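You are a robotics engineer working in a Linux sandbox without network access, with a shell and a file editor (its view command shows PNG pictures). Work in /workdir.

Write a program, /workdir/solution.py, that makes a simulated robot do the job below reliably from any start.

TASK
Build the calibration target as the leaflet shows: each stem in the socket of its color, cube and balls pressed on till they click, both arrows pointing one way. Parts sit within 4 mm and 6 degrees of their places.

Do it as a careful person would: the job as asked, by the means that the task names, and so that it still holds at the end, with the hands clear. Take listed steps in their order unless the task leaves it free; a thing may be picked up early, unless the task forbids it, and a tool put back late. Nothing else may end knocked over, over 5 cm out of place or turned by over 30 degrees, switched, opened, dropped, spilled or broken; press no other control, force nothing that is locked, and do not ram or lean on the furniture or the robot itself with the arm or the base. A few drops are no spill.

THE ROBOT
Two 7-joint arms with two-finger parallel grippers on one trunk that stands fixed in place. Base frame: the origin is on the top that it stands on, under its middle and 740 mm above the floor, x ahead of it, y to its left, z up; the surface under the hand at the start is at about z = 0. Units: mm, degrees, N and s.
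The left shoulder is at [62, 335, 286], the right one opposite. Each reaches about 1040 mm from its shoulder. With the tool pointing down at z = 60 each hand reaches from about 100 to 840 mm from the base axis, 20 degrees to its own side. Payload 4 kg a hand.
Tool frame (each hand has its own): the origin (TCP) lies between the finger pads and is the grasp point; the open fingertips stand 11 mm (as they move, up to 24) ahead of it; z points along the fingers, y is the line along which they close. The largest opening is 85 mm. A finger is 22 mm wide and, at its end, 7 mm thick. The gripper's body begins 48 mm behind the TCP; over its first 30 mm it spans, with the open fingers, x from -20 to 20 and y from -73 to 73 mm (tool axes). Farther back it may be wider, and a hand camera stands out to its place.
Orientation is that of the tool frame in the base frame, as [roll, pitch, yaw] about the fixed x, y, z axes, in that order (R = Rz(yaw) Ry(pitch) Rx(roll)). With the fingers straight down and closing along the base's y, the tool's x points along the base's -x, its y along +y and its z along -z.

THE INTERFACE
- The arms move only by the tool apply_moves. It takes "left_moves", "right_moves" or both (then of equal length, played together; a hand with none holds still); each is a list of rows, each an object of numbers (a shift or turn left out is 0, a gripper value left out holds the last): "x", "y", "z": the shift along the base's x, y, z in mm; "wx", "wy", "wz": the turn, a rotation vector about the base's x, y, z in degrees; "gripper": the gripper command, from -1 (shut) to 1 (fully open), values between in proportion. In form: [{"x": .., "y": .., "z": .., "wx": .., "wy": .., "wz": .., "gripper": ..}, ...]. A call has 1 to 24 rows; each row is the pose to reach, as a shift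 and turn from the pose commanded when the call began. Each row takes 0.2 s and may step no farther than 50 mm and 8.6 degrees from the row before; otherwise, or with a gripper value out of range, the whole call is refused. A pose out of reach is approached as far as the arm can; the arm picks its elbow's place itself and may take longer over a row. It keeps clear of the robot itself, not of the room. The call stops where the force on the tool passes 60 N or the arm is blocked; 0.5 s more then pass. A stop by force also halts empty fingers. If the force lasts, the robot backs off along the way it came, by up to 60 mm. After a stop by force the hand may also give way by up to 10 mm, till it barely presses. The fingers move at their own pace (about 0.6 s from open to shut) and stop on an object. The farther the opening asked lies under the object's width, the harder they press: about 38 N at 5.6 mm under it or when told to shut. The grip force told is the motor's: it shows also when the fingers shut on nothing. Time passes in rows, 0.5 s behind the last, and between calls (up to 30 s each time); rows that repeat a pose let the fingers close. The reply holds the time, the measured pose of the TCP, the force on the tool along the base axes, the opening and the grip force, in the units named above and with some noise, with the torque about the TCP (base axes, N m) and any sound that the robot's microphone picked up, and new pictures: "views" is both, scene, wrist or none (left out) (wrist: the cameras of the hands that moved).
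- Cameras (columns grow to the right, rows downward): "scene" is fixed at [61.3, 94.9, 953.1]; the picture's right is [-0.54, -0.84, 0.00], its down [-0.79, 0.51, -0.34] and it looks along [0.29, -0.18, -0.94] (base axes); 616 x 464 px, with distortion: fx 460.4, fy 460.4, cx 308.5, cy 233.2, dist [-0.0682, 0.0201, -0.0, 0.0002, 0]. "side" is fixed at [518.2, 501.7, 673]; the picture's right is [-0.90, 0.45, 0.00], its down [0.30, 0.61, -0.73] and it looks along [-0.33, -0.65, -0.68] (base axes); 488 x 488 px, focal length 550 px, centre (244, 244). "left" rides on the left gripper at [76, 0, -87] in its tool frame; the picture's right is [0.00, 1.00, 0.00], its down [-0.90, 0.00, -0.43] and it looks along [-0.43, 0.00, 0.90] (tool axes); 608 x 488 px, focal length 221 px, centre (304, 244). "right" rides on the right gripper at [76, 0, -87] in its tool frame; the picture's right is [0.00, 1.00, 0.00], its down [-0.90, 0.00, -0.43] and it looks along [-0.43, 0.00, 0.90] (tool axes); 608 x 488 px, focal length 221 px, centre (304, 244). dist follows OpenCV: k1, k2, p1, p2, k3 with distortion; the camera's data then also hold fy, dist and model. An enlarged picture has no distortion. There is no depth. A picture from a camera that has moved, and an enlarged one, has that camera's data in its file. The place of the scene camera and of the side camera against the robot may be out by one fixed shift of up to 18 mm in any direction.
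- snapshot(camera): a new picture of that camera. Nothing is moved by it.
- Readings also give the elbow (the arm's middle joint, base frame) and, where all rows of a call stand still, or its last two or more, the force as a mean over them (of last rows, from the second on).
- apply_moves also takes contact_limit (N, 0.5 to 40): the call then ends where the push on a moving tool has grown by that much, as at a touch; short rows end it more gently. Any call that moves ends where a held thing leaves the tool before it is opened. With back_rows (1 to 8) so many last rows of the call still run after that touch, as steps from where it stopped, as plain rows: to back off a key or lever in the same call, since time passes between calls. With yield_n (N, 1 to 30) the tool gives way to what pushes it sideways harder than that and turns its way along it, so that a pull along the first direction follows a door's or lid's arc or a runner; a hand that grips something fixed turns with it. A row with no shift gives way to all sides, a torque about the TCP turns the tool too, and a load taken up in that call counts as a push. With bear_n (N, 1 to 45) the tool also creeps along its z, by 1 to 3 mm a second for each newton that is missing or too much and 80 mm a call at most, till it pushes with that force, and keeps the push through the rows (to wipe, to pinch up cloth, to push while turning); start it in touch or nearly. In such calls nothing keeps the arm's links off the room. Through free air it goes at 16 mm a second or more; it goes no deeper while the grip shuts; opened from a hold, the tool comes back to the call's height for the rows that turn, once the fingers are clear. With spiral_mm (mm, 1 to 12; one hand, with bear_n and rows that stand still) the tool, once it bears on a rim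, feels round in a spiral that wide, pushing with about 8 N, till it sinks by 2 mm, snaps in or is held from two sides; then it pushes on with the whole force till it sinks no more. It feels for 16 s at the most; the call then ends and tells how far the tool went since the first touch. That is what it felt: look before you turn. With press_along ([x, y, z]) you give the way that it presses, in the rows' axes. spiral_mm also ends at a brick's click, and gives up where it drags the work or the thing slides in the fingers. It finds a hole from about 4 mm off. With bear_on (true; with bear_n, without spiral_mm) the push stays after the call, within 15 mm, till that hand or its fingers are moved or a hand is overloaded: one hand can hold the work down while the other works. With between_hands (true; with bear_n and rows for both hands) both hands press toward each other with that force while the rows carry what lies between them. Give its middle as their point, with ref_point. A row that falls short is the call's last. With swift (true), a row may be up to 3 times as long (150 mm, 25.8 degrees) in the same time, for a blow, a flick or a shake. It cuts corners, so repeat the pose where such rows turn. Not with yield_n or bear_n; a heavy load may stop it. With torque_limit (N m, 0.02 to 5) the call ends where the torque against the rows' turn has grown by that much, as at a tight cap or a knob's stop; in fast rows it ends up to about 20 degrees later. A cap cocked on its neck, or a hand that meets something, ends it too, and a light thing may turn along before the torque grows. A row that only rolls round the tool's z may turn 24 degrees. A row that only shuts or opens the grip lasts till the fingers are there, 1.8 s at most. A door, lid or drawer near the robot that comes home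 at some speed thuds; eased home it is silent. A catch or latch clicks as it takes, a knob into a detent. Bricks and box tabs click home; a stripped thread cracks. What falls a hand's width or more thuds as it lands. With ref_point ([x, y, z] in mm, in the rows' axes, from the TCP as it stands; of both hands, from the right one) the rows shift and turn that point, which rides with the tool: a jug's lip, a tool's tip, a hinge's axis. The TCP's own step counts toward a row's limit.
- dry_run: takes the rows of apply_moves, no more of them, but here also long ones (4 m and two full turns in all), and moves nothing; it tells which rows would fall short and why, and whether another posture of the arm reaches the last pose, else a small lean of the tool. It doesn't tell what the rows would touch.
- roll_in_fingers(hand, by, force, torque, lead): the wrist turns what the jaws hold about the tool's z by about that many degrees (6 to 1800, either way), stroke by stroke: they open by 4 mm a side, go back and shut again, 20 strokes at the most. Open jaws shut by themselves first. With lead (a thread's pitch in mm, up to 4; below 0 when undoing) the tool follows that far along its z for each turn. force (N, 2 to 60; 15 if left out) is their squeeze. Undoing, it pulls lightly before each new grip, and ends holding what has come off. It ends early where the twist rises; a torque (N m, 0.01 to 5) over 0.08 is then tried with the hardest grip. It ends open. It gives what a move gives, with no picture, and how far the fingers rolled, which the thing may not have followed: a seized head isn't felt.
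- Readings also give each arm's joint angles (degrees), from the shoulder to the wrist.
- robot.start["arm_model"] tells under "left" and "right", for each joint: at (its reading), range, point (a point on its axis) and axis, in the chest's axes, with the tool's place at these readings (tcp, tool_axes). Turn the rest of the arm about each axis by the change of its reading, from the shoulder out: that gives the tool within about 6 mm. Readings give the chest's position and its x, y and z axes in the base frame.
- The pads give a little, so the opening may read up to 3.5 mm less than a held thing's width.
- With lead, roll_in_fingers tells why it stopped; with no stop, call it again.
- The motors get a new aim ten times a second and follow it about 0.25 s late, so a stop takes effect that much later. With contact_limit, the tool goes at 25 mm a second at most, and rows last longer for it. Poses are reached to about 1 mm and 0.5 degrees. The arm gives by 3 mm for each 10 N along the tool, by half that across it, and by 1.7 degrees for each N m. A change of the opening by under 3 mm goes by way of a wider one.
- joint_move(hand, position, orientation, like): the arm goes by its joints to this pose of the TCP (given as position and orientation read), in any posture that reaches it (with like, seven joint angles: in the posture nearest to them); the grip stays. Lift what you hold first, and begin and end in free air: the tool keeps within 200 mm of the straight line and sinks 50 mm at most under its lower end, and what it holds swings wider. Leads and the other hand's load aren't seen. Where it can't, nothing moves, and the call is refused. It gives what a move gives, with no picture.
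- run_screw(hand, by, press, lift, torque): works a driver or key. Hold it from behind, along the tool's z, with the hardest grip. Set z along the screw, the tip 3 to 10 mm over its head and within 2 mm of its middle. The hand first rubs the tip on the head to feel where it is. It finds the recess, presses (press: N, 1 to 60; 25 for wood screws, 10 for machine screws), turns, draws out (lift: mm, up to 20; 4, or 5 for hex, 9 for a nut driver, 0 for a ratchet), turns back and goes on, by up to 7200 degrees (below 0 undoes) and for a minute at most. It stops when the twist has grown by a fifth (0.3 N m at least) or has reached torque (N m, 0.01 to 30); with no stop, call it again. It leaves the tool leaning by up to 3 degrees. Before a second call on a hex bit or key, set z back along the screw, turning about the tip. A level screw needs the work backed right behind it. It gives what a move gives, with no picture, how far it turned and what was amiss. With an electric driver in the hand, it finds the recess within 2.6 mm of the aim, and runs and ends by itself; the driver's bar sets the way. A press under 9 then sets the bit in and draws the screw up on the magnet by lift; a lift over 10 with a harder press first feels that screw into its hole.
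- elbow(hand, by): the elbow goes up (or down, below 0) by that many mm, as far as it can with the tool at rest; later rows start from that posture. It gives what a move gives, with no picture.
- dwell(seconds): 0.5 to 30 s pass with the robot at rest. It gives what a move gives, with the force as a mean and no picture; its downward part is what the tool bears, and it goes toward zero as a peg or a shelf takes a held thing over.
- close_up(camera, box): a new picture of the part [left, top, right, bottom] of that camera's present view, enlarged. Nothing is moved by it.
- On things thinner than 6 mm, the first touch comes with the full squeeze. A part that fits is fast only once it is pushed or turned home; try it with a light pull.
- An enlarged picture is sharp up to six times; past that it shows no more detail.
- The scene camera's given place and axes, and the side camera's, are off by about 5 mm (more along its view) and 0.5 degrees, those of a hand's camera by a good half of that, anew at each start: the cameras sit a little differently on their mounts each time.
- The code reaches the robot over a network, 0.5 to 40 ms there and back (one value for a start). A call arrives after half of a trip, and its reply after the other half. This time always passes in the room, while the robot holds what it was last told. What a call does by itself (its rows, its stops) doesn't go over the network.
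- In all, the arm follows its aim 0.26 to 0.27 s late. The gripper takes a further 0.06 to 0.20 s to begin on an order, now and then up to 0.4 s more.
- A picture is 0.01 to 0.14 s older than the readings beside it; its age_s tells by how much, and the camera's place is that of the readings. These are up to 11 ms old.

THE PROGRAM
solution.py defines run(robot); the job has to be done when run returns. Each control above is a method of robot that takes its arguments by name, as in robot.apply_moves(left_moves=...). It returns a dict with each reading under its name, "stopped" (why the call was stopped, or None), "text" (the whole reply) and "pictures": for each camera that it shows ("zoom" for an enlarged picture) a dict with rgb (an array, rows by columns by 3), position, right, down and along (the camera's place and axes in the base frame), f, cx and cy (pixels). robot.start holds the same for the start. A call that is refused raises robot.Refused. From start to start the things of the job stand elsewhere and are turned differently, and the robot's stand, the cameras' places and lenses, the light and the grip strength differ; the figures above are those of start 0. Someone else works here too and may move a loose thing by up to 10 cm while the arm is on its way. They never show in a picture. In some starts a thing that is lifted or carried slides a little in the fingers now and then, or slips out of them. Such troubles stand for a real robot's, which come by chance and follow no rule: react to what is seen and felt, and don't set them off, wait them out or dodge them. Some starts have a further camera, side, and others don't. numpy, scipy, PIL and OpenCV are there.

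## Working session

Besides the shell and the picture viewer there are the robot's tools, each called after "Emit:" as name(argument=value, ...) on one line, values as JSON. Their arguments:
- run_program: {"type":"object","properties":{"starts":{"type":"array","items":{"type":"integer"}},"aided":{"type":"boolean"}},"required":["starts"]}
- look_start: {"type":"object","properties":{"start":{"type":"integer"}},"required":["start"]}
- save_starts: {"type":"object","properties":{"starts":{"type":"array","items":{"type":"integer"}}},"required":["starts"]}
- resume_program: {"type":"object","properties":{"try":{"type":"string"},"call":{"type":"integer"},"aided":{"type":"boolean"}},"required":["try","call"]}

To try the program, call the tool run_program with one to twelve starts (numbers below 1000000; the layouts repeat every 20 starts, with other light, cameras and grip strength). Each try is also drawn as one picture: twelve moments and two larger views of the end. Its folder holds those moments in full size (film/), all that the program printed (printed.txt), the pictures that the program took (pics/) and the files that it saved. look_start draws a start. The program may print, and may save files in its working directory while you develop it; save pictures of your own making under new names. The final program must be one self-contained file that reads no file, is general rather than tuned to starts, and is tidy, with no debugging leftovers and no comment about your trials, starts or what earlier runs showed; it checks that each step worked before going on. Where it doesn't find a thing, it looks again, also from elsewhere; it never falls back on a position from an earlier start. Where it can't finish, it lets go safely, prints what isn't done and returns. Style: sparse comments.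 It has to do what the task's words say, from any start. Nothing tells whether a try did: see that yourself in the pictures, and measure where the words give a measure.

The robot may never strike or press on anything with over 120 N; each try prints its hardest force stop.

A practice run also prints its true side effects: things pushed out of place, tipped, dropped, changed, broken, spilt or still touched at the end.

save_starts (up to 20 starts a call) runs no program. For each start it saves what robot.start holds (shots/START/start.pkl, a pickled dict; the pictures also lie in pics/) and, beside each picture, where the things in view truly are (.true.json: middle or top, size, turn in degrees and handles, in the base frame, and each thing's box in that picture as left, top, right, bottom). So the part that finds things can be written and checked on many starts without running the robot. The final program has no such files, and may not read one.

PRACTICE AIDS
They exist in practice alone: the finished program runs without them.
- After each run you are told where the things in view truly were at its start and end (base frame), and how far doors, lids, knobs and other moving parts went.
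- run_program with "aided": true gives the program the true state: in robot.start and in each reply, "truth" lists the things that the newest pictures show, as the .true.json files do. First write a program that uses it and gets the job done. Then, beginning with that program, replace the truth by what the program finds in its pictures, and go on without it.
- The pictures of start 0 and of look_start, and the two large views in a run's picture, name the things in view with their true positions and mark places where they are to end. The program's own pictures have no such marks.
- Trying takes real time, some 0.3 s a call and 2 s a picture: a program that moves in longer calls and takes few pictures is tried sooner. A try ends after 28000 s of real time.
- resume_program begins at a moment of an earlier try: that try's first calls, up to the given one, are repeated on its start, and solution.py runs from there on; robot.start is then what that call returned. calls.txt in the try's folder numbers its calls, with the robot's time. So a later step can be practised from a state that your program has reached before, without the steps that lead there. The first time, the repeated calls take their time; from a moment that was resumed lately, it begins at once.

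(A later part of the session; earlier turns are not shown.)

Emit:
run_program(starts=[46,108,130,193,186,137,178,124,218,119,154,143], aided=true)

```text
start 46: the program ran to its end; ended at 472 s after 411 calls; force stops 0; side effects: none; picture: runs/028_start46/film.png
truly, at the start (base frame, mm): target base middle [281.0, -50.0, 23.0], turned 91.0 degrees; green stem middle [238.0, 260.0, 58.0], turned -112.0 degrees; red stem middle [219.0, 213.0, 38.0], turned -112.0 degrees; blue stem middle [200.0, 167.0, 68.0], turned -112.0 degrees; yellow stem middle [181.0, 121.0, 48.0], turned -112.0 degrees; marker ball middle [139.0, -58.0, 16.0], turned 69.0 degrees; marker ball middle [68.0, -180.0, 16.0], turned -163.0 degrees; marker ball middle [319.0, -294.0, 16.0], turned 82.0 degrees; marker ball middle [486.0, -284.0, 16.0], turned 127.0 degrees; code cube middle [390.0, -222.0, 20.0], turned -164.0 degrees; leaflet middle [560.0, 66.0, 133.0], turned -92.0 degrees; notebook middle [555.0, -420.0, 7.0], turned -96.0 degrees; stem holder middle [209.0, 190.0, 11.0], turned -112.0 degrees; pen pot middle [555.0, 400.0, 49.0], turned -90.0 degrees
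truly, at the end (base frame, mm): target base middle [281.0, -50.0, 23.0], turned 91.0 degrees; green stem middle [229.0, -5.0, 68.0], turned -111.0 degrees; red stem middle [322.0, -106.0, 48.0], turned -141.0 degrees; blue stem middle [234.0, -100.0, 78.0], turned -111.0 degrees; yellow stem middle [315.0, 10.0, 58.0], turned -111.0 degrees; marker ball middle [315.0, 10.0, 108.0], turned 72.0 degrees; marker ball middle [229.0, -5.0, 128.0], turned -163.0 degrees; marker ball middle [322.0, -106.0, 88.0], turned 83.0 degrees; marker ball middle [234.0, -100.0, 148.0], turned -134.0 degrees; code cube middle [281.0, -50.0, 54.0], turned 91.0 degrees; pen pot middle [555.0, 400.0, 49.0], turned -90.0 degrees; notebook middle [555.0, -420.0, 7.0], turned -96.0 degrees
ball on the yellow stem: the right arm was stopped: stopped in row 9 (right hand): the held thing left the tool; the commanded pose is now the measured one
ball on the blue stem: it is not seen standing where it was expected
ball on the blue stem: it is not where it was expected
ball on the blue stem: it is not seen standing where it was expected
The target is built.
real seconds 337

start 108: the program ran to its end; ended at 415 s after 367 calls; force stops 0; side effects: none; picture: runs/028_start108/film.png
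truly, at the start (base frame, mm): target base middle [181.0, 57.0, 23.0], turned 162.0 degrees; green stem middle [268.0, 395.0, 58.0], turned -104.0 degrees; red stem middle [256.0, 346.0, 38.0], turned -104.0 degrees; blue stem middle [243.0, 298.0, 68.0], turned -104.0 degrees; yellow stem middle [231.0, 249.0, 48.0], turned -104.0 degrees; marker ball middle [424.0, -203.0, 16.0], turned -155.0 degrees; marker ball middle [221.0, -130.0, 16.0], turned -173.0 degrees; marker ball middle [172.0, -248.0, 16.0], turned 9.0 degrees; marker ball middle [323.0, -153.0, 16.0], turned -119.0 degrees; code cube middle [46.0, -187.0, 20.0], turned 58.0 degrees; leaflet middle [473.0, 62.0, 133.0], turned -89.0 degrees; pen pot middle [505.0, 450.0, 49.0], turned -90.0 degrees; stem holder middle [249.0, 322.0, 11.0], turned -104.0 degrees
truly, at the end (base frame, mm): target base middle [181.0, 57.0, 23.0], turned 162.0 degrees; green stem middle [121.0, 22.0, 68.0], turned -108.0 degrees; red stem middle [246.0, 79.0, 48.0], turned -137.0 degrees; blue stem middle [214.0, -4.0, 78.0], turned -107.0 degrees; yellow stem middle [134.0, 108.0, 58.0], turned -107.0 degrees; marker ball middle [214.0, -4.0, 148.0], turned -142.0 degrees; marker ball middle [134.0, 108.0, 108.0], turned -176.0 degrees; marker ball middle [246.0, 79.0, 88.0], turned 7.0 degrees; marker ball middle [121.0, 22.0, 128.0], turned -89.0 degrees; code cube middle [181.0, 57.0, 54.0], turned 162.0 degrees; pen pot middle [505.0, 450.0, 49.0], turned -90.0 degrees; notebook middle [505.0, -370.0, 7.0], turned -96.0 degrees; stem holder middle [249.0, 322.0, 11.0], turned -104.0 degrees; leaflet middle [473.0, 62.0, 133.0], turned -89.0 degrees
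ball on the red stem: it is not where it was
The target is built.
real seconds 311

start 130: the program ran to its end; ended at 434 s after 380 calls; force stops 0; side effects: none; picture: runs/028_start130/film.png
truly, at the start (base frame, mm): target base middle [209.0, -95.0, 23.0], turned 69.0 degrees; green stem middle [400.0, 239.0, 58.0], turned -68.0 degrees; red stem middle [419.0, 193.0, 38.0], turned -68.0 degrees; blue stem middle [437.0, 146.0, 68.0], turned -68.0 degrees; yellow stem middle [456.0, 100.0, 48.0], turned -68.0 degrees; marker ball middle [366.0, -91.0, 16.0], turned -76.0 degrees; marker ball middle [295.0, -293.0, 16.0], turned -180.0 degrees; marker ball middle [410.0, -205.0, 16.0], turned 155.0 degrees; marker ball middle [462.0, -445.0, 16.0], turned -3.0 degrees; code cube middle [361.0, -335.0, 20.0], turned -54.0 degrees; leaflet middle [622.0, -97.0, 133.0], turned -91.0 degrees; stem holder middle [428.0, 169.0, 11.0], turned -68.0 degrees; pen pot middle [605.0, 300.0, 49.0], turned -90.0 degrees; notebook middle [605.0, -520.0, 7.0], turned -96.0 degrees
truly, at the end (base frame, mm): target base middle [209.0, -95.0, 23.0], turned 69.0 degrees; green stem middle [176.0, -33.0, 68.0], turned -74.0 degrees; red stem middle [226.0, -161.0, 48.0], turned -74.0 degrees; blue stem middle [146.0, -125.0, 78.0], turned -60.0 degrees; yellow stem middle [261.0, -51.0, 58.0], turned -74.0 degrees; marker ball middle [261.0, -51.0, 108.0], turned -82.0 degrees; marker ball middle [226.0, -161.0, 88.0], turned 175.0 degrees; marker ball middle [176.0, -33.0, 128.0], turned 150.0 degrees; marker ball middle [146.0, -125.0, 148.0], turned -8.0 degrees; code cube middle [209.0, -95.0, 54.0], turned 69.0 degrees; pen pot middle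 [605.0, 300.0, 49.0], turned -90.0 degrees; stem holder middle [428.0, 169.0, 11.0], turned -68.0 degrees; notebook middle [605.0, -520.0, 7.0], turned -96.0 degrees
cube: it is not seen standing where it was expected
cube: it is not where it was expected
The target is built.
real seconds 315

start 193: the program ran to its end; ended at 399 s after 327 calls; force stops 0; side effects: none; picture: runs/028_start193/film.png
truly, at the start (base frame, mm): target base middle [227.0, -79.0, 23.0], turned -100.0 degrees; green stem middle [232.0, 229.0, 58.0], turned -101.0 degrees; red stem middle [222.0, 180.0, 38.0], turned -101.0 degrees; blue stem middle [212.0, 131.0, 68.0], turned -101.0 degrees; yellow stem middle [203.0, 82.0, 48.0], turned -101.0 degrees; marker ball middle [206.0, -248.0, 16.0], turned -59.0 degrees; marker ball middle [352.0, -501.0, 16.0], turned -31.0 degrees; marker ball middle [360.0, -389.0, 16.0], turned -11.0 degrees; marker ball middle [311.0, -267.0, 16.0], turned 29.0 degrees; code cube middle [175.0, -372.0, 20.0], turned 47.0 degrees; leaflet middle [510.0, -118.0, 133.0], turned -90.0 degrees; notebook middle [505.0, -520.0, 7.0], turned -96.0 degrees; pen pot middle [505.0, 300.0, 49.0], turned -90.0 degrees
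truly, at the end (base frame, mm): target base middle [227.0, -80.0, 23.0], turned -100.0 degrees; green stem middle [270.0, -133.0, 68.0], turned -96.0 degrees; red stem middle [197.0, -17.0, 48.0], turned -96.0 degrees; blue stem middle [283.0, -38.0, 78.0], turned -95.0 degrees; yellow stem middle [183.0, -133.0, 58.0], turned -96.0 degrees; marker ball middle [183.0, -133.0, 108.0], turned -53.0 degrees; marker ball middle [283.0, -38.0, 148.0], turned 93.0 degrees; marker ball middle [270.0, -133.0, 128.0], turned -5.0 degrees; marker ball middle [197.0, -17.0, 88.0], turned 35.0 degrees; code cube middle [227.0, -80.0, 54.0], turned -100.0 degrees; pen pot middle [505.0, 300.0, 49.0], turned -90.0 degrees; leaflet middle [510.0, -118.0, 133.0], turned -90.0 degrees; notebook middle [505.0, -520.0, 7.0], turned -96.0 degrees
The target is built.
real seconds 291

start 186: the program ran to its end; ended at 361 s after 349 calls; force stops 0; side effects: none; picture: runs/028_start186/film.png
truly, at the start (base frame, mm): target base middle [281.0, -50.0, 23.0], turned 91.0 degrees; green stem middle [238.0, 260.0, 58.0], turned -112.0 degrees; red stem middle [219.0, 213.0, 38.0], turned -112.0 degrees; blue stem middle [200.0, 167.0, 68.0], turned -112.0 degrees; yellow stem middle [181.0, 121.0, 48.0], turned -112.0 degrees; marker ball middle [139.0, -58.0, 16.0], turned 69.0 degrees; marker ball middle [68.0, -180.0, 16.0], turned -163.0 degrees; marker ball middle [319.0, -294.0, 16.0], turned 82.0 degrees; marker ball middle [486.0, -284.0, 16.0], turned 127.0 degrees; code cube middle [390.0, -222.0, 20.0], turned -164.0 degrees; leaflet middle [560.0, 66.0, 133.0], turned -92.0 degrees; notebook middle [555.0, -420.0, 7.0], turned -96.0 degrees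; stem holder middle [209.0, 190.0, 11.0], turned -112.0 degrees; pen pot middle [555.0, 400.0, 49.0], turned -90.0 degrees
truly, at the end (base frame, mm): target base middle [281.0, -50.0, 23.0], turned 91.0 degrees; green stem middle [229.0, -4.0, 68.0], turned -112.0 degrees; red stem middle [322.0, -106.0, 48.0], turned -112.0 degrees; blue stem middle [234.0, -100.0, 78.0], turned -112.0 degrees; yellow stem middle [314.0, 10.0, 58.0], turned -112.0 degrees; marker ball middle [234.0, -100.0, 148.0], turned 68.0 degrees; marker ball middle [229.0, -4.0, 128.0], turned -163.0 degrees; marker ball middle [322.0, -106.0, 88.0], turned 82.0 degrees; marker ball middle [314.0, 10.0, 108.0], turned 128.0 degrees; code cube middle [281.0, -50.0, 54.0], turned 91.0 degrees; pen pot middle [555.0, 400.0, 49.0], turned -90.0 degrees; notebook middle [555.0, -420.0, 7.0], turned -96.0 degrees
red stem: it does not lie right between the fingers
The target is built.
real seconds 285

start 137: the program ran to its end; ended at 391 s after 326 calls; force stops 0; side effects: none; picture: runs/028_start137/film.png
truly, at the start (base frame, mm): target base middle [200.0, -128.0, 23.0], turned -68.0 degrees; green stem middle [277.0, 196.0, 58.0], turned -103.0 degrees; red stem middle [266.0, 147.0, 38.0], turned -103.0 degrees; blue stem middle [255.0, 99.0, 68.0], turned -103.0 degrees; yellow stem middle [244.0, 50.0, 48.0], turned -103.0 degrees; marker ball middle [350.0, -35.0, 16.0], turned -3.0 degrees; marker ball middle [458.0, -213.0, 16.0], turned -123.0 degrees; marker ball middle [449.0, -70.0, 16.0], turned 132.0 degrees; marker ball middle [453.0, -316.0, 16.0], turned 27.0 degrees; code cube middle [421.0, -418.0, 20.0], turned 164.0 degrees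; leaflet middle [602.0, 26.0, 133.0], turned -90.0 degrees; notebook middle [605.0, -470.0, 7.0], turned -96.0 degrees; stem holder middle [261.0, 123.0, 11.0], turned -103.0 degrees; pen pot middle [605.0, 350.0, 49.0], turned -90.0 degrees
truly, at the end (base frame, mm): target base middle [200.0, -128.0, 23.0], turned -68.0 degrees; green stem middle [265.0, -152.0, 68.0], turned -97.0 degrees; red stem middle [142.0, -91.0, 48.0], turned -81.0 degrees; blue stem middle [226.0, -64.0, 78.0], turned -97.0 degrees; yellow stem middle [191.0, -196.0, 58.0], turned -97.0 degrees; marker ball middle [191.0, -196.0, 108.0], turned 4.0 degrees; marker ball middle [265.0, -152.0, 128.0], turned -117.0 degrees; marker ball middle [226.0, -64.0, 148.0], turned 154.0 degrees; marker ball middle [142.0, -91.0, 88.0], turned 19.0 degrees; code cube middle [200.0, -128.0, 54.0], turned -68.0 degrees; pen pot middle [605.0, 350.0, 49.0], turned -90.0 degrees; notebook middle [605.0, -470.0, 7.0], turned -96.0 degrees
The target is built.
real seconds 282

start 178: the program ran to its end; ended at 399 s after 750 calls; force stops 0; side effects: none; picture: runs/028_start178/film.png
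truly, at the start (base frame, mm): target base middle [261.0, -98.0, 23.0], turned 142.0 degrees; green stem middle [297.0, 305.0, 58.0], turned -97.0 degrees; red stem middle [292.0, 255.0, 38.0], turned -97.0 degrees; blue stem middle [286.0, 205.0, 68.0], turned -97.0 degrees; yellow stem middle [280.0, 156.0, 48.0], turned -97.0 degrees; marker ball middle [364.0, 128.0, 16.0], turned 120.0 degrees; marker ball middle [417.0, -287.0, 16.0], turned -114.0 degrees; marker ball middle [489.0, -209.0, 16.0], turned 150.0 degrees; marker ball middle [337.0, -267.0, 16.0], turned 60.0 degrees; code cube middle [289.0, -413.0, 20.0], turned -153.0 degrees; leaflet middle [649.0, -155.0, 133.0], turned -89.0 degrees; notebook middle [655.0, -470.0, 7.0], turned -96.0 degrees; stem holder middle [289.0, 230.0, 11.0], turned -97.0 degrees; pen pot middle [655.0, 350.0, 49.0], turned -90.0 degrees
truly, at the end (base frame, mm): target base middle [261.0, -98.0, 23.0], turned 142.0 degrees; green stem middle [192.0, -110.0, 68.0], turned -90.0 degrees; red stem middle [329.0, -101.0, 48.0], turned -90.0 degrees; blue stem middle [270.0, -166.0, 78.0], turned -90.0 degrees; yellow stem middle [234.0, -34.0, 58.0], turned -90.0 degrees; marker ball middle [270.0, -166.0, 148.0], turned 127.0 degrees; marker ball middle [234.0, -34.0, 108.0], turned -107.0 degrees; marker ball middle [192.0, -110.0, 128.0], turned 156.0 degrees; marker ball middle [329.0, -101.0, 88.0], turned 67.0 degrees; code cube middle [261.0, -98.0, 54.0], turned 142.0 degrees; pen pot middle [655.0, 350.0, 49.0], turned -90.0 degrees; stem holder middle [289.0, 230.0, 11.0], turned -96.0 degrees; leaflet middle [649.0, -155.0, 133.0], turned -89.0 degrees; notebook middle [655.0, -470.0, 7.0], turned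 -96.0 degrees
ball on the yellow stem: the left arm falls short
The target is built.
real seconds 468

start 124: the program ran to its end; ended at 362 s after 313 calls; force stops 0; side effects: none; picture: runs/028_start124/film.png
truly, at the start (base frame, mm): target base middle [223.0, -65.0, 23.0], turned -82.0 degrees; green stem middle [181.0, 240.0, 58.0], turned -60.0 degrees; red stem middle [206.0, 197.0, 38.0], turned -60.0 degrees; blue stem middle [231.0, 154.0, 68.0], turned -60.0 degrees; yellow stem middle [256.0, 110.0, 48.0], turned -60.0 degrees; marker ball middle [14.0, -127.0, 16.0], turned -32.0 degrees; marker ball middle [82.0, 7.0, 16.0], turned 57.0 degrees; marker ball middle [328.0, -281.0, 16.0], turned -91.0 degrees; marker ball middle [273.0, -202.0, 16.0], turned 44.0 degrees; code cube middle [194.0, -276.0, 20.0], turned 100.0 degrees; leaflet middle [450.0, -6.0, 133.0], turned -89.0 degrees; pen pot middle [455.0, 350.0, 49.0], turned -90.0 degrees; stem holder middle [219.0, 175.0, 11.0], turned -60.0 degrees; notebook middle [455.0, -470.0, 7.0], turned -96.0 degrees
truly, at the end (base frame, mm): target base middle [223.0, -65.0, 23.0], turned -82.0 degrees; green stem middle [281.0, -103.0, 68.0], turned -66.0 degrees; red stem middle [176.0, -15.0, 48.0], turned -67.0 degrees; blue stem middle [264.0, -9.0, 78.0], turned -51.0 degrees; yellow stem middle [198.0, -129.0, 58.0], turned -52.0 degrees; marker ball middle [281.0, -103.0, 128.0], turned -37.0 degrees; marker ball middle [264.0, -9.0, 148.0], turned 65.0 degrees; marker ball middle [198.0, -129.0, 108.0], turned -97.0 degrees; marker ball middle [176.0, -15.0, 88.0], turned 38.0 degrees; code cube middle [223.0, -65.0, 54.0], turned -82.0 degrees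; pen pot middle [455.0, 350.0, 49.0], turned -90.0 degrees; notebook middle [455.0, -470.0, 7.0], turned -96.0 degrees
The target is built.
real seconds 283

start 218: the program ran to its end; ended at 1190 s after 783 calls; force stops 0; side effects: none; picture: runs/028_start218/film.png
truly, at the start (base frame, mm): target base middle [261.0, -98.0, 23.0], turned 142.0 degrees; green stem middle [297.0, 305.0, 58.0], turned -97.0 degrees; red stem middle [291.0, 255.0, 38.0], turned -97.0 degrees; blue stem middle [286.0, 205.0, 68.0], turned -97.0 degrees; yellow stem middle [280.0, 156.0, 48.0], turned -97.0 degrees; marker ball middle [364.0, 128.0, 16.0], turned 120.0 degrees; marker ball middle [417.0, -287.0, 16.0], turned -114.0 degrees; marker ball middle [489.0, -209.0, 16.0], turned 150.0 degrees; marker ball middle [337.0, -267.0, 16.0], turned 60.0 degrees; code cube middle [289.0, -413.0, 20.0], turned -153.0 degrees; leaflet middle [649.0, -155.0, 133.0], turned -89.0 degrees; pen pot middle [655.0, 350.0, 49.0], turned -90.0 degrees; stem holder middle [289.0, 230.0, 11.0], turned -97.0 degrees
truly, at the end (base frame, mm): target base middle [261.0, -98.0, 23.0], turned 142.0 degrees; green stem middle [192.0, -110.0, 68.0], turned -90.0 degrees; red stem middle [329.0, -101.0, 48.0], turned -90.0 degrees; blue stem middle [270.0, -167.0, 78.0], turned -89.0 degrees; yellow stem middle [234.0, -34.0, 58.0], turned -89.0 degrees; marker ball middle [471.0, 241.0, 16.0], turned 93.0 degrees; marker ball middle [234.0, -34.0, 108.0], turned -108.0 degrees; marker ball middle [192.0, -110.0, 128.0], turned 156.0 degrees; marker ball middle [329.0, -101.0, 88.0], turned 66.0 degrees; code cube middle [261.0, -98.0, 54.0], turned 141.0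 degrees; pen pot middle [656.0, 351.0, 49.0], turned -89.0 degrees; stem holder middle [284.0, 231.0, 11.0], turned -98.0 degrees; leaflet middle [649.0, -155.0, 133.0], turned -89.0 degrees; notebook middle [655.0, -470.0, 7.0], turned -96.0 degrees
ool changed by as much as was asked; the commanded pose now lies on the row's line, as far along as the tool got
ball on the blue stem: the left arm was stopped: stopped in row 12 (left hand): the force on the tool changed by as much as was asked; the commanded pose now lies on the row's line, as far along as the tool got
ball on the blue stem: the left arm was stopped: stopped in row 11 (left hand): the force on the tool changed by as much as was asked; the commanded pose now lies on the row's line, as far along as the tool got
ball on the blue stem: the left arm was stopped: stopped in row 11 (left hand): the force on the tool changed by as much as was asked; the commanded pose now lies on the row's line, as far along as the tool got
ball on the blue stem: the left arm was stopped: stopped in row 11 (left hand): the force on the tool changed by as much as was asked; the commanded pose now lies on the row's line, as far along as the tool got
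ball on the blue stem: the right arm was stopped: stopped in row 11 (right hand): the force on the tool changed by as much as was asked; the commanded pose now lies on the row's line, as far along as the tool got
ball on the blue stem: the left arm was stopped: stopped in row 12 (left hand): the force on the tool changed by as much as was asked; the commanded pose now lies on the row's line, as far along as the tool got
ball on the blue stem: the right arm was stopped: stopped in row 11 (right hand): the force on the tool changed by as much as was asked; the commanded pose now lies on the row's line, as far along as the tool got
ball on the blue stem: the right arm was stopped: stopped in row 13 (right hand): the force on the tool changed by as much as was asked; the commanded pose now lies on the row's line, as far along as the tool got
ball on the blue stem: the right arm was stopped: stopped in row 11 (right hand): the force on the tool changed by as much as was asked; the commanded pose now lies on the row's line, as far along as the tool got
ball on the blue stem: the left arm was stopped: stopped in row 9 (left hand): the force on the tool changed by as much as was asked; the commanded pose now lies on the row's line, as far along as the tool got
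ball on the blue stem: the left arm was stopped: stopped in row 9 (left hand): the held thing left the tool; the commanded pose is now the measured one
ball on the blue stem: it is not seen standing where it was expected
Not done: ball on the blue stem
real seconds 915

start 119: the program ran to its end; ended at 354 s after 329 calls; force stops 0; side effects: none; picture: runs/028_start119/film.png
truly, at the start (base frame, mm): target base middle [281.0, -22.0, 23.0], turned -139.0 degrees; green stem middle [358.0, 329.0, 58.0], turned -83.0 degrees; red stem middle [364.0, 280.0, 38.0], turned -83.0 degrees; blue stem middle [370.0, 230.0, 68.0], turned -83.0 degrees; yellow stem middle [376.0, 180.0, 48.0], turned -83.0 degrees; marker ball middle [230.0, -407.0, 16.0], turned -157.0 degrees; marker ball middle [69.0, -91.0, 16.0], turned 143.0 degrees; marker ball middle [300.0, -401.0, 16.0], turned -33.0 degrees; marker ball middle [344.0, -347.0, 16.0], turned 83.0 degrees; code cube middle [258.0, -224.0, 20.0], turned 69.0 degrees; leaflet middle [564.0, 63.0, 133.0], turned -91.0 degrees; stem holder middle [367.0, 255.0, 11.0], turned -83.0 degrees; pen pot middle [555.0, 400.0, 49.0], turned -90.0 degrees; notebook middle [555.0, -420.0, 7.0], turned -96.0 degrees
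truly, at the end (base frame, mm): target base middle [281.0, -22.0, 23.0], turned -139.0 degrees; green stem middle [280.0, -91.0, 68.0], turned -103.0 degrees; red stem middle [298.0, 45.0, 48.0], turned -87.0 degrees; blue stem middle [350.0, -25.0, 78.0], turned -118.0 degrees; yellow stem middle [214.0, -35.0, 58.0], turned -88.0 degrees; marker ball middle [280.0, -91.0, 128.0], turned -162.0 degrees; marker ball middle [350.0, -25.0, 148.0], turned 138.0 degrees; marker ball middle [214.0, -35.0, 108.0], turned -37.0 degrees; marker ball middle [298.0, 45.0, 88.0], turned 79.0 degrees; code cube middle [281.0, -22.0, 54.0], turned -139.0 degrees; pen pot middle [555.0, 400.0, 49.0], turned -90.0 degrees; stem holder middle [367.0, 255.0, 11.0], turned -83.0 degrees; notebook middle [555.0, -420.0, 7.0], turned -96.0 degrees
The target is built.
real seconds 271

start 154: the program ran to its end; ended at 1152 s after 783 calls; force stops 0; side effects: none; picture: runs/028_start154/film.png
truly, at the start (base frame, mm): target base middle [370.0, -146.0, 23.0], turned -90.0 degrees; green stem middle [301.0, 241.0, 58.0], turned -101.0 degrees; red stem middle [291.0, 192.0, 38.0], turned -101.0 degrees; blue stem middle [282.0, 143.0, 68.0], turned -101.0 degrees; yellow stem middle [272.0, 94.0, 48.0], turned -101.0 degrees; marker ball middle [190.0, -154.0, 16.0], turned -113.0 degrees; marker ball middle [400.0, -341.0, 16.0], turned 26.0 degrees; marker ball middle [389.0, 63.0, 16.0], turned 104.0 degrees; marker ball middle [231.0, -279.0, 16.0], turned -109.0 degrees; code cube middle [377.0, -282.0, 20.0], turned -71.0 degrees; leaflet middle [580.0, -47.0, 133.0], turned -89.0 degrees; notebook middle [605.0, -520.0, 7.0], turned -96.0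 degrees; pen pot middle [605.0, 300.0, 49.0], turned -90.0 degrees; stem holder middle [287.0, 167.0, 11.0], turned -101.0 degrees; parts bin middle [605.0, -820.0, 63.0], turned -88.0 degrees
truly, at the end (base frame, mm): target base middle [370.0, -146.0, 23.0], turned -90.0 degrees; green stem middle [422.0, -192.0, 68.0], turned -101.0 degrees; red stem middle [331.0, -91.0, 48.0], turned -86.0 degrees; blue stem middle [418.0, -96.0, 78.0], turned -71.0 degrees; yellow stem middle [336.0, -206.0, 58.0], turned -84.0 degrees; marker ball middle [331.0, -91.0, 88.0], turned -113.0 degrees; marker ball middle [400.0, -341.0, 16.0], turned 26.0 degrees; marker ball middle [389.0, 63.0, 16.0], turned 104.0 degrees; marker ball middle [264.0, -131.0, 11.0], turned -45.0 degrees; code cube middle [370.0, -146.0, 54.0], turned -90.0 degrees; pen pot middle [605.0, 300.0, 49.0], turned -90.0 degrees; notebook middle [605.0, -520.0, 7.0], turned -96.0 degrees; stem holder middle [287.0, 167.0, 11.0], turned -101.0 degrees
nded pose now lies on the row's line, as far along as the tool got
ball on the yellow stem: the left arm was stopped: stopped in row 8 (left hand): the force on the tool changed by as much as was asked; the commanded pose now lies on the row's line, as far along as the tool got
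ball on the yellow stem: the left arm was stopped: stopped in row 9 (left hand): the force on the tool changed by as much as was asked; the commanded pose now lies on the row's line, as far along as the tool got
ball on the yellow stem: the left arm was stopped: stopped in row 9 (left hand): the force on the tool changed by as much as was asked; the commanded pose now lies on the row's line, as far along as the tool got
ball on the yellow stem: the left arm was stopped: stopped in row 7 (left hand): the force on the tool changed by as much as was asked; the commanded pose now lies on the row's line, as far along as the tool got
ball on the yellow stem: the left arm was stopped: stopped in row 9 (left hand): the force on the tool changed by as much as was asked; the commanded pose now lies on the row's line, as far along as the tool got
ball on the yellow stem: the left arm was stopped: stopped in row 8 (left hand): the force on the tool changed by as much as was asked; the commanded pose now lies on the row's line, as far along as the tool got
ball on the yellow stem: the left arm was stopped: stopped in row 10 (left hand): the force on the tool changed by as much as was asked; the commanded pose now lies on the row's line, as far along as the tool got
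ball on the yellow stem: the left arm was stopped: stopped in row 8 (left hand): the force on the tool changed by as much as was asked; the commanded pose now lies on the row's line, as far along as the tool got
ball on the yellow stem: the left arm was stopped: stopped in row 9 (left hand): the force on the tool changed by as much as was asked; the commanded pose now lies on the row's line, as far along as the tool got
ball on the yellow stem: the left arm was stopped: stopped in row 9 (left hand): the force on the tool changed by as much as was asked; the commanded pose now lies on the row's line, as far along as the tool got
ball on the yellow stem: the right arm was stopped: stopped in row 7 (right hand): the force on the tool changed by as much as was asked; the commanded pose now lies on the row's line, as far along as the tool got
Not done: ball on the yellow stem, ball on the green stem, ball on the blue stem
real seconds 877

start 143: the program ran to its end; ended at 354 s after 306 calls; force stops 0; side effects: none; picture: runs/028_start143/film.png
truly, at the start (base frame, mm): target base middle [202.0, 10.0, 23.0], turned 102.0 degrees; green stem middle [200.0, 360.0, 58.0], turned -103.0 degrees; red stem middle [189.0, 311.0, 38.0], turned -103.0 degrees; blue stem middle [177.0, 263.0, 68.0], turned -103.0 degrees; yellow stem middle [165.0, 214.0, 48.0], turned -103.0 degrees; marker ball middle [136.0, -224.0, 16.0], turned 71.0 degrees; marker ball middle [357.0, -235.0, 16.0], turned -32.0 degrees; marker ball middle [348.0, -34.0, 16.0], turned -33.0 degrees; marker ball middle [359.0, -291.0, 16.0], turned -77.0 degrees; code cube middle [199.0, -237.0, 20.0], turned -141.0 degrees; pen pot middle [505.0, 400.0, 49.0], turned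 -90.0 degrees; leaflet middle [511.0, -6.0, 133.0], turned -91.0 degrees; notebook middle [505.0, -420.0, 7.0], turned -96.0 degrees; stem holder middle [183.0, 287.0, 11.0], turned -103.0 degrees
truly, at the end (base frame, mm): target base middle [202.0, 10.0, 23.0], turned 102.0 degrees; green stem middle [141.0, 44.0, 68.0], turned -106.0 degrees; red stem middle [252.0, -37.0, 48.0], turned -76.0 degrees; blue stem middle [165.0, -49.0, 78.0], turned -107.0 degrees; yellow stem middle [222.0, 75.0, 58.0], turned -107.0 degrees; marker ball middle [222.0, 75.0, 108.0], turned 69.0 degrees; marker ball middle [165.0, -49.0, 148.0], turned -36.0 degrees; marker ball middle [252.0, -37.0, 88.0], turned -36.0 degrees; marker ball middle [141.0, 44.0, 128.0], turned -79.0 degrees; code cube middle [202.0, 10.0, 54.0], turned 102.0 degrees; pen pot middle [505.0, 400.0, 49.0], turned -90.0 degrees; notebook middle [505.0, -420.0, 7.0], turned -96.0 degrees; stem holder middle [183.0, 287.0, 11.0], turned -103.0 degrees
The target is built.
real seconds 263
```

```bash
cd /workdir/dev; grep -n "ball on the red stem: in place" ../runs/028_start154/log.txt; awk '/ball on the red stem: in place/{f=1} f' ../runs/028_start154/log.txt | head -70 | cut -c1-230
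```

```text
102:[508] ball on the red stem: in place
[508] ball on the red stem: in place
  [508] plan ball on the yellow stem left (227.5 -280.0 27.5 y-90.0 l0.0) height 146 1 goal (336.3 -206.3 92.0 y0.1 l0.0)
  [513] inspect (231.4 -278.7 0.0 y0.0 l0.0) sup [0.92, 0.92, 0.95, 0.95, 0.29, 0.95] TRUE (array([-0.4, -0.3,  0.5]), 0)
  [513] plan ball on the yellow stem left (231.4 -278.7 27.5 y-90.0 l0.0) height 93 1 goal (336.3 -206.3 92.0 y0.1 l0.0)
  [521] held moved [ 0.   0.1 -0.1] [-0.   0.1  0. ] sup [0.92, 0.92, 0.92, 0.64, 0.74] TRUE (array([ 1.1, -0.4,  0.1]), 0)
  [521] fetched [-0.4  0.2  0.  -0.   0.  -0. ] sup [0.92, 0.64, 0.74] w 24.0 TRUE (array([ 1. , -1.5, 25.5]), 0)
  [523] left (231.8 -278.7 148.0 y-89.7 l0.1) F [ 0.8  0.7 -0.9] w 11.3 ['heard: thud']
  [524] left (268.6 -255.6 149.4 y-89.3 l0.5) F [3.5 1.2 0.2] w 0.1 ['stopped in row 3 (left hand): the held thing left the tool; the commanded pose is now the measured one']
[524] ball on the yellow stem: the left arm was stopped: stopped in row 3 (left hand): the held thing left the tool; the commanded pose is now the measured one
  [541] assign ball on the yellow stem [ 262.5 -130. ]  TRUE ([400.0, -341.0, 16.0], 0) ([389.0, 63.0, 16.0], 0) ([264.0, -131.0, 11.0], 85)
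  [541] survey base (370.2 -146.2 -0.0 y-179.9 l0.0) bal(262.5 -130 0 y0 l0) bal(390 65 0 y0 l0) bal(402.5 -340 0 y0 l0)
  [541] plan ball on the yellow stem right (262.5 -130.0 27.5 y0.0 l0.0) height 293 1 goal (336.3 -206.3 92.0 y15.1 l0.0)
[547] ball on the yellow stem: it is not seen standing where it was expected
  [572] examine (256.3 -143.7 8.9 y59.5 l80.8) axis 59 sup [0.65, 0.59, 0.69] TRUE (array([-0.1, -0.4, -0.3]), 85)
  [572] plan ball on the yellow stem left (261.4 -130.4 26.9 y29.3 l33.0) height 109 1 goal (170.0 -41.9 8.8 y-90.0 l78.5)
  [585] left (260.9 -131.4 32.5 y29.3 l32.9) F [-1.5  1.   1.4] w 36.4 ['TOUCH']
[585] ball on the yellow stem: the left arm was stopped: stopped in row 9 (left hand): the force on the tool changed by as much as was asked; the commanded pose now lies on the row's line, as far along as the tool got
  [608] examine (256.3 -143.7 8.8 y60.0 l80.7) axis 59 sup [0.68, 0.54, 0.74] TRUE (array([-0.1, -0.4, -0.3]), 85)
  [608] plan ball on the yellow stem left (261.4 -130.4 26.9 y-150.7 l33.0) height 140 2 goal (170.0 -41.9 8.8 y-90.0 l78.5)
  [627] left (261.0 -130.3 32.7 y-150.8 l33.2) F [-1.3  1.3  1. ] w 37.0 ['TOUCH']
[627] ball on the yellow stem: the left arm was stopped: stopped in row 9 (left hand): the force on the tool changed by as much as was asked; the commanded pose now lies on the row's line, as far along as the tool got
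  [643] examine (256.5 -143.8 9.5 y59.1 l81.6) axis 60 sup [0.69, 0.56, 0.88] TRUE (array([-0.3, -0.5, -0.7]), 85)
  [643] plan ball on the yellow stem left (265.8 -128.0 25.1 y-150.4 l0.0) height 137 2 goal (242.8 -252.8 8.8 y135.0 l78.5)
  [662] left (266.1 -128.6 36.7 y-150.4 l0.2) F [0.6 0.  0.9] w 37.8 ['TOUCH']
[662] ball on the yellow stem: the left arm was stopped: stopped in row 8 (left hand): the force on the tool changed by as much as was asked; the commanded pose now lies on the row's line, as far along as the tool got
  [678] examine (256.3 -143.9 9.6 y56.1 l82.7) axis 59 sup [0.39, 0.65, 0.93] TRUE (array([-0.1, -0.4, -0.6]), 85)
  [678] plan ball on the yellow stem left (263.9 -131.0 27.3 y-120.7 l22.0) height 139 2 goal (242.8 -252.8 8.8 y135.0 l78.5)
  [696] left (263.9 -132.1 38.3 y-120.8 l21.8) F [-0.5  0.1  1.2] w 37.2 ['TOUCH']
[696] ball on the yellow stem: the left arm was stopped: stopped in row 7 (left hand): the force on the tool changed by as much as was asked; the commanded pose now lies on the row's line, as far along as the tool got
  [712] examine (256.6 -144.1 9.6 y59.6 l82.4) axis 61 sup [0.7, 0.53, 0.71] TRUE (array([-0.2, -0.3, -0.7]), 85)
  [727] plan ball on the yellow stem right (268.5 -126.4 27.4 y30.6 l22.0) height 303 1 goal (242.8 -252.8 8.8 y135.0 l78.5)
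  [735] right (268.0 -127.6 36.8 y30.7 l22.2) F [-0.8  0.3  1.2] w 37.3 ['TOUCH']
[735] ball on the yellow stem: the right arm was stopped: stopped in row 8 (right hand): the force on the tool changed by as much as was asked; the commanded pose now lies on the row's line, as far along as the tool got
  [758] examine (255.6 -143.1 8.2 y49.9 l79.1) axis 57 sup [0.61, 0.69, 0.53] TRUE (array([-0. , -0.6, -0.1]), 85)
  [758] plan ball on the yellow stem left (265.6 -128.0 24.6 y26.5 l0.0) height 109 1 goal (151.9 -180.0 8.8 y0.0 l78.5)
  [771] left (265.3 -128.8 36.8 y26.0 l0.4) F [0.2 0.4 0.6] w 36.6 ['TOUCH']
[771] ball on the yellow stem: the left arm was stopped: stopped in row 8 (left hand): the force on the tool changed by as much as was asked; the commanded pose now lies on the row's line, as far along as the tool got
  [793] examine (258.9 -138.8 -1.6 y58.3 l44.2) axis 58 sup [0.61, 0.57, 0.9] TRUE (array([-0.6, -1.4,  1.5]), 85)
  [793] plan ball on the yellow stem left (263.9 -130.7 27.0 y58.0 l22.0) height 110 1 goal (151.9 -180.0 8.8 y0.0 l78.5)
  [806] left (263.6 -131.2 38.7 y57.9 l21.8) F [-1.   1.2  1.2] w 37.3 ['TOUCH']
[806] ball on the yellow stem: the left arm was stopped: stopped in row 9 (left hand): the force on the tool changed by as much as was asked; the commanded pose now lies on the row's line, as far along as the tool got
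  [829] examine (259.1 -138.6 -1.6 y59.0 l43.3) axis 58 sup [0.63, 0.62, 0.85] TRUE (array([-0.7, -1.5,  1.3]), 85)
  [829] plan ball on the yellow stem left (262.2 -131.1 27.0 y43.4 l33.0) height 109 1 goal (151.9 -180.0 8.8 y0.0 l78.5)
  [842] left (262.1 -131.1 35.9 y43.9 l32.8) F [-2.1 -1.3  0.8] w 37.3 ['TOUCH']
[842] ball on the yellow stem: the left arm was stopped: stopped in row 9 (left hand): the force on the tool changed by as much as was asked; the commanded pose now lies on the row's line, as far along as the tool got
  [865] examine (256.5 -143.8 9.3 y58.0 l81.4) axis 60 sup [0.69, 0.57, 0.61] TRUE (array([-0.1, -0.5, -0.6]), 85)
  [865] plan ball on the yellow stem left (265.5 -128.0 25.0 y-104.7 l0.0) height 137 2 goal (242.8 -252.8 8.8 y135.0 l78.5)
  [882] left (265.9 -128.0 36.7 y-104.8 l0.4) F [-0.2  0.8  0.7] w 37.2 ['TOUCH']
[882] ball on the yellow stem: the left arm was stopped: stopped in row 7 (left hand): the force on the tool changed by as much as was asked; the commanded pose now lies on the row's line, as far along as the tool got
  [899] examine (256.3 -143.7 9.4 y57.6 l81.8) axis 59 sup [0.7, 0.61, 0.86] TRUE (array([-0.2, -0.5, -0.6]), 85)
  [899] plan ball on the yellow stem left (267.4 -125.1 27.3 y-120.8 l22.0) height 139 2 goal (242.8 -252.8 8.8 y135.0 l78.5)
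  [919] left (268.7 -125.3 39.2 y-120.7 l22.0) F [0.5 0.9 1.9] w 37.5 ['TOUCH']
[919] ball on the yellow stem: the left arm was stopped: stopped in row 9 (left hand): the force on the tool changed by as much as was asked; the commanded pose now lies on the row's line, as far along as the tool got
  [936] examine (256.2 -143.5 9.0 y59.2 l80.9) axis 59 sup [0.6, 0.74, 0.72] TRUE (array([-0.1, -0.6, -0.4]), 85)
  [936] plan ball on the yellow stem left (265.7 -127.9 24.8 y73.7 l0.0) height 109 1 goal (242.8 -252.8 8.8 y135.0 l78.5)
  [948] left (266.4 -127.5 36.8 y73.4 l0.4) F [-0.3 -0.1 -0.2] w 36.9 ['TOUCH']
[948] ball on the yellow stem: the left arm was stopped: stopped in row 8 (left hand): the force on the tool changed by as much as was asked; the commanded pose now lies on the row's line, as far along as the tool got
  [970] examine (256.2 -144.0 9.4 y57.4 l83.0) axis 59 sup [0.43, 0.66, 0.91] TRUE (array([-0. , -0.2, -0.3]), 85)
  [970] plan ball on the yellow stem left (267.3 -125.3 26.9 y59.3 l22.0) height 109 1 goal (242.8 -252.8 8.8 y135.0 l78.5)
  [984] left (268.3 -125.5 39.1 y59.1 l21.7) F [0.5 0.7 1.1] w 37.0 ['TOUCH']
[984] ball on the yellow stem: the left arm was stopped: stopped in row 10 (left hand): the force on the tool changed by as much as was asked; the commanded pose now lies on the row's line, as far along as the tool got
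  [1006] examine (260.1 -139.6 -1.5 y70.3 l44.3) axis 65 sup [0.57, 0.6, 0.77] TRUE (array([-0.6, -1.3,  1.4]), 85)
  [1006] plan ball on the yellow stem left (264.9 -131.2 27.0 y-100.0 l22.0) height 139 2 goal (151.9 -180.0 8.8 y0.0 l78.5)
  [1024] left (265.7 -130.6 39.0 y-99.7 l22.1) F [-0.2  1.1  1.5] w 37.4 ['TOUCH']
[1024] ball on the yellow stem: the left arm was stopped: stopped in row 8 (left hand): the force on the tool changed by as much as was asked; the commanded pose now lies on the row's line, as far along as the tool got
  [1042] examine (259.0 -138.5 -1.7 y59.0 l43.3) axis 58 sup [0.58, 0.62, 0.84] TRUE (array([-0.6, -1.4,  1.4]), 85)
  [1042] plan ball on the yellow stem left (262.1 -131.1 26.9 y42.9 l33.0) height 109 1 goal (151.9 -180.0 8.8 y0.0 l78.5)
  [1056] left (262.5 -132.0 36.7 y42.5 l32.6) F [-0.7 -0.7  0.7] w 37.3 ['TOUCH']
[1056] ball on the yellow stem: the left arm was stopped: stopped in row 9 (left hand): the force on the tool changed by as much as was asked; the commanded pose now lies on the row's line, as far along as the tool got
  [1079] examine (259.1 -138.7 -1.9 y58.8 l43.0) axis 59 sup [0.61, 0.64, 0.89] TRUE (array([-0.6, -1.3,  1.6]), 85)
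```

```bash
cd /workdir/dev; awk '/ball on the green stem: in place/{f=1} f' ../runs/028_start218/log.txt | head -60 | cut -c1-230
```

```text
[356] ball on the green stem: in place
  [356] plan ball on the blue stem right (337.5 225.0 27.5 y180.0 l0.0) height 186 1 goal (270.6 -166.0 132.0 y-97.9 l0.0)
[362] ball on the blue stem: it is not seen standing where it was expected
  [386] examine (327.8 240.0 8.3 y-59.7 l79.3) axis -61 sup [0.75, 0.89, 0.57] TRUE (array([-0.1,  0.4, -0.2]), 80)
  [386] plan ball on the blue stem left (341.9 220.7 25.4 y-31.5 l45.0) height 168 2 goal (397.2 312.8 8.8 y-45.0 l78.5)
  [409] left (342.4 220.4 37.2 y-31.8 l45.1) F [ 0.7 -0.2  0.7] w 37.6 ['TOUCH']
[409] ball on the blue stem: the left arm was stopped: stopped in row 9 (left hand): the force on the tool changed by as much as was asked; the commanded pose now lies on the row's line, as far along as the tool got
  [429] examine (328.1 240.0 8.2 y-58.8 l79.1) axis -62 sup [0.75, 0.89, 0.51] TRUE (array([-0.2,  0.5, -0.2]), 80)
  [447] plan ball on the blue stem right (342.0 220.6 25.4 y148.1 l45.0) height 303 1 goal (488.1 180.0 8.8 y180.0 l78.5)
  [459] right (342.8 221.6 36.4 y148.2 l44.9) F [0.2 0.3 0.9] w 37.7 ['TOUCH']
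[459] ball on the blue stem: the right arm was stopped: stopped in row 10 (right hand): the force on the tool changed by as much as was asked; the commanded pose now lies on the row's line, as far along as the tool got
  [483] examine (327.7 239.9 7.8 y-57.0 l78.6) axis -62 sup [0.81, 0.85, 0.6] TRUE (array([0. , 0.5, 0.1]), 80)
  [483] plan ball on the blue stem left (338.0 223.0 26.2 y-31.6 l12.0) height 165 2 goal (397.2 312.8 8.8 y-45.0 l78.5)
  [505] left (337.2 223.0 42.7 y-31.4 l11.7) F [ 0.4 -0.1  1. ] w 36.8 ['TOUCH']
[505] ball on the blue stem: the left arm was stopped: stopped in row 12 (left hand): the force on the tool changed by as much as was asked; the commanded pose now lies on the row's line, as far along as the tool got
  [525] examine (328.0 240.0 8.3 y-59.9 l79.1) axis -62 sup [0.62, 0.87, 0.58] TRUE (array([-0.2,  0.4, -0.2]), 80)
  [525] plan ball on the blue stem left (336.6 224.1 24.7 y-76.7 l0.0) height 164 2 goal (397.2 312.8 8.8 y-45.0 l78.5)
  [548] left (337.2 224.6 44.7 y-76.7 l0.4) F [0.5 0.1 1.3] w 37.3 ['TOUCH']
[548] ball on the blue stem: the left arm was stopped: stopped in row 11 (left hand): the force on the tool changed by as much as was asked; the commanded pose now lies on the row's line, as far along as the tool got
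  [568] examine (328.0 239.9 8.0 y-59.3 l78.7) axis -62 sup [0.76, 0.82, 0.41] TRUE (array([-0.3,  0.5, -0.1]), 80)
  [568] plan ball on the blue stem left (336.7 223.9 24.6 y88.5 l0.0) height 163 2 goal (397.2 312.8 8.8 y-45.0 l78.5)
  [588] left (337.2 223.2 44.9 y88.3 l0.1) F [-0.2  0.1  1.3] w 36.9 ['TOUCH']
[588] ball on the blue stem: the left arm was stopped: stopped in row 11 (left hand): the force on the tool changed by as much as was asked; the commanded pose now lies on the row's line, as far along as the tool got
  [612] examine (327.8 240.0 8.0 y-58.3 l78.8) axis -62 sup [0.75, 0.87, 0.6] TRUE (array([-0. ,  0.4,  0. ]), 80)
  [612] plan ball on the blue stem left (336.4 224.0 24.5 y118.3 l0.0) height 164 2 goal (397.2 312.8 8.8 y-45.0 l78.5)
  [632] left (335.5 224.9 44.6 y118.5 l0.0) F [-0.8 -0.7  1.7] w 37.0 ['TOUCH']
[632] ball on the blue stem: the left arm was stopped: stopped in row 11 (left hand): the force on the tool changed by as much as was asked; the commanded pose now lies on the row's line, as far along as the tool got
  [656] examine (327.9 240.0 7.9 y-58.3 l79.1) axis -62 sup [0.78, 0.91, 0.56] TRUE (array([-0.1,  0.4,  0.1]), 80)
  [675] plan ball on the blue stem right (336.9 222.1 26.1 y103.1 l12.0) height 303 1 goal (397.2 312.8 8.8 y-45.0 l78.5)
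  [688] right (337.6 220.9 46.0 y103.3 l12.3) F [ 1.3 -0.8  0.2] w 37.7 ['TOUCH']
[688] ball on the blue stem: the right arm was stopped: stopped in row 11 (right hand): the force on the tool changed by as much as was asked; the commanded pose now lies on the row's line, as far along as the tool got
  [711] examine (328.0 239.9 7.8 y-59.1 l77.7) axis -62 sup [0.75, 0.75, 0.7] TRUE (array([-0.1,  0.5, -0.1]), 80)
  [711] plan ball on the blue stem left (338.1 221.0 27.0 y-62.0 l22.0) height 166 2 goal (397.2 312.8 8.8 y-45.0 l78.5)
  [734] left (336.9 220.5 45.4 y-62.0 l21.9) F [0.3 0.  0.1] w 37.2 ['TOUCH']
[734] ball on the blue stem: the left arm was stopped: stopped in row 12 (left hand): the force on the tool changed by as much as was asked; the commanded pose now lies on the row's line, as far along as the tool got
  [754] examine (327.9 239.9 7.9 y-58.1 l78.9) axis -62 sup [0.77, 0.8, 0.53] TRUE (array([-0.1,  0.5,  0.1]), 80)
  [773] plan ball on the blue stem right (336.5 223.9 24.4 y133.3 l0.0) height 303 1 goal (397.2 312.8 8.8 y-45.0 l78.5)
  [785] right (336.6 224.2 44.4 y133.4 l0.2) F [-0.9  0.   1.5] w 37.7 ['TOUCH']
[785] ball on the blue stem: the right arm was stopped: stopped in row 11 (right hand): the force on the tool changed by as much as was asked; the commanded pose now lies on the row's line, as far along as the tool got
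  [808] examine (328.9 232.5 -2.6 y-50.2 l38.4) axis -49 sup [0.58, 0.86, 0.68] TRUE (array([-0.2,  1.8,  1.5]), 80)
  [827] plan ball on the blue stem right (334.2 226.4 27.2 y131.5 l22.0) height 226 2 goal (488.1 180.0 8.8 y180.0 l78.5)
  [842] right (335.8 227.8 39.5 y131.8 l21.8) F [ 1.2 -1.2  1.5] w 37.7 ['TOUCH']
[842] ball on the blue stem: the right arm was stopped: stopped in row 13 (right hand): the force on the tool changed by as much as was asked; the commanded pose now lies on the row's line, as far along as the tool got
  [868] examine (328.2 240.0 7.7 y-59.7 l77.4) axis -62 sup [0.9, 0.73, 0.66] TRUE (array([-0.2,  0.4, -0.1]), 80)
  [886] plan ball on the blue stem right (341.9 220.6 25.4 y-32.3 l45.0) height 303 1 goal (422.8 312.8 8.8 y-135.0 l78.5)
  [900] right (343.0 220.0 32.2 y-32.3 l45.0) F [0.1 0.3 1. ] w 37.7 ['TOUCH']
[900] ball on the blue stem: the right arm was stopped: stopped in row 11 (right hand): the force on the tool changed by as much as was asked; the commanded pose now lies on the row's line, as far along as the tool got
  [925] examine (327.7 239.9 7.9 y-54.5 l78.9) axis -61 sup [0.86, 0.78, 0.6] TRUE (array([-0. ,  0.5,  0.2]), 80)
  [925] plan ball on the blue stem left (336.5 227.3 26.7 y88.6 l22.0) height 166 2 goal (397.2 312.8 8.8 y-45.0 l78.5)
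  [945] left (336.3 227.4 47.3 y88.5 l21.9) F [-0.2 -0.1  2.2] w 36.9 ['TOUCH']
[945] ball on the blue stem: the left arm was stopped: stopped in row 9 (left hand): the force on the tool changed by as much as was asked; the commanded pose now lies on the row's line, as far along as the tool got
  [968] examine (327.9 239.9 8.0 y-59.7 l78.4) axis -62 sup [0.93, 0.83, 0.58] TRUE (array([-0.1,  0.4, -0.1]), 80)
  [988] plan ball on the blue stem right (336.5 224.0 24.6 y-31.8 l0.0) height 303 1 goal (397.2 312.8 8.8 y-45.0 l78.5)
  [1022] right (410.0 300.1 24.3 y-14.8 l0.6) F [-0.9  0.1  0. ] w 23.5 ['TOUCH']
  [1047] examine (392.3 306.5 7.8 y-30.2 l78.9) axis -29 sup [0.74, 0.96, 0.7] TRUE (array([-0.5, -0. ,  0.2]), 80)
  [1047] plan ball on the blue stem left (413.7 294.5 25.1 y-29.3 l45.0) height 90 1 goal (470.0 360.0 0.0 y45.0 l0.0)
  [1076] left (461.7 351.7 28.2 y44.5 l33.9) F [-0.3  0.   1.4] w 24.5 ['TOUCH']
  [1079] plan ball on the blue stem left (470.0 360.0 27.5 y45.0 l0.0) height 92 1 goal (270.6 -166.0 132.0 y-7.9 l0.0)
  [1082] inspect (470.0 358.7 0.0 y-0.0 l0.0) sup [0.86, 0.86, 0.96, 0.96, 0.46, 0.96] TRUE (array([-0. ,  0.3,  0.5]), 0)
  [1082] plan ball on the blue stem left (470.0 358.7 27.5 y45.0 l0.0) height 93 1 goal (270.6 -166.0 132.0 y-52.9 l0.0)
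```

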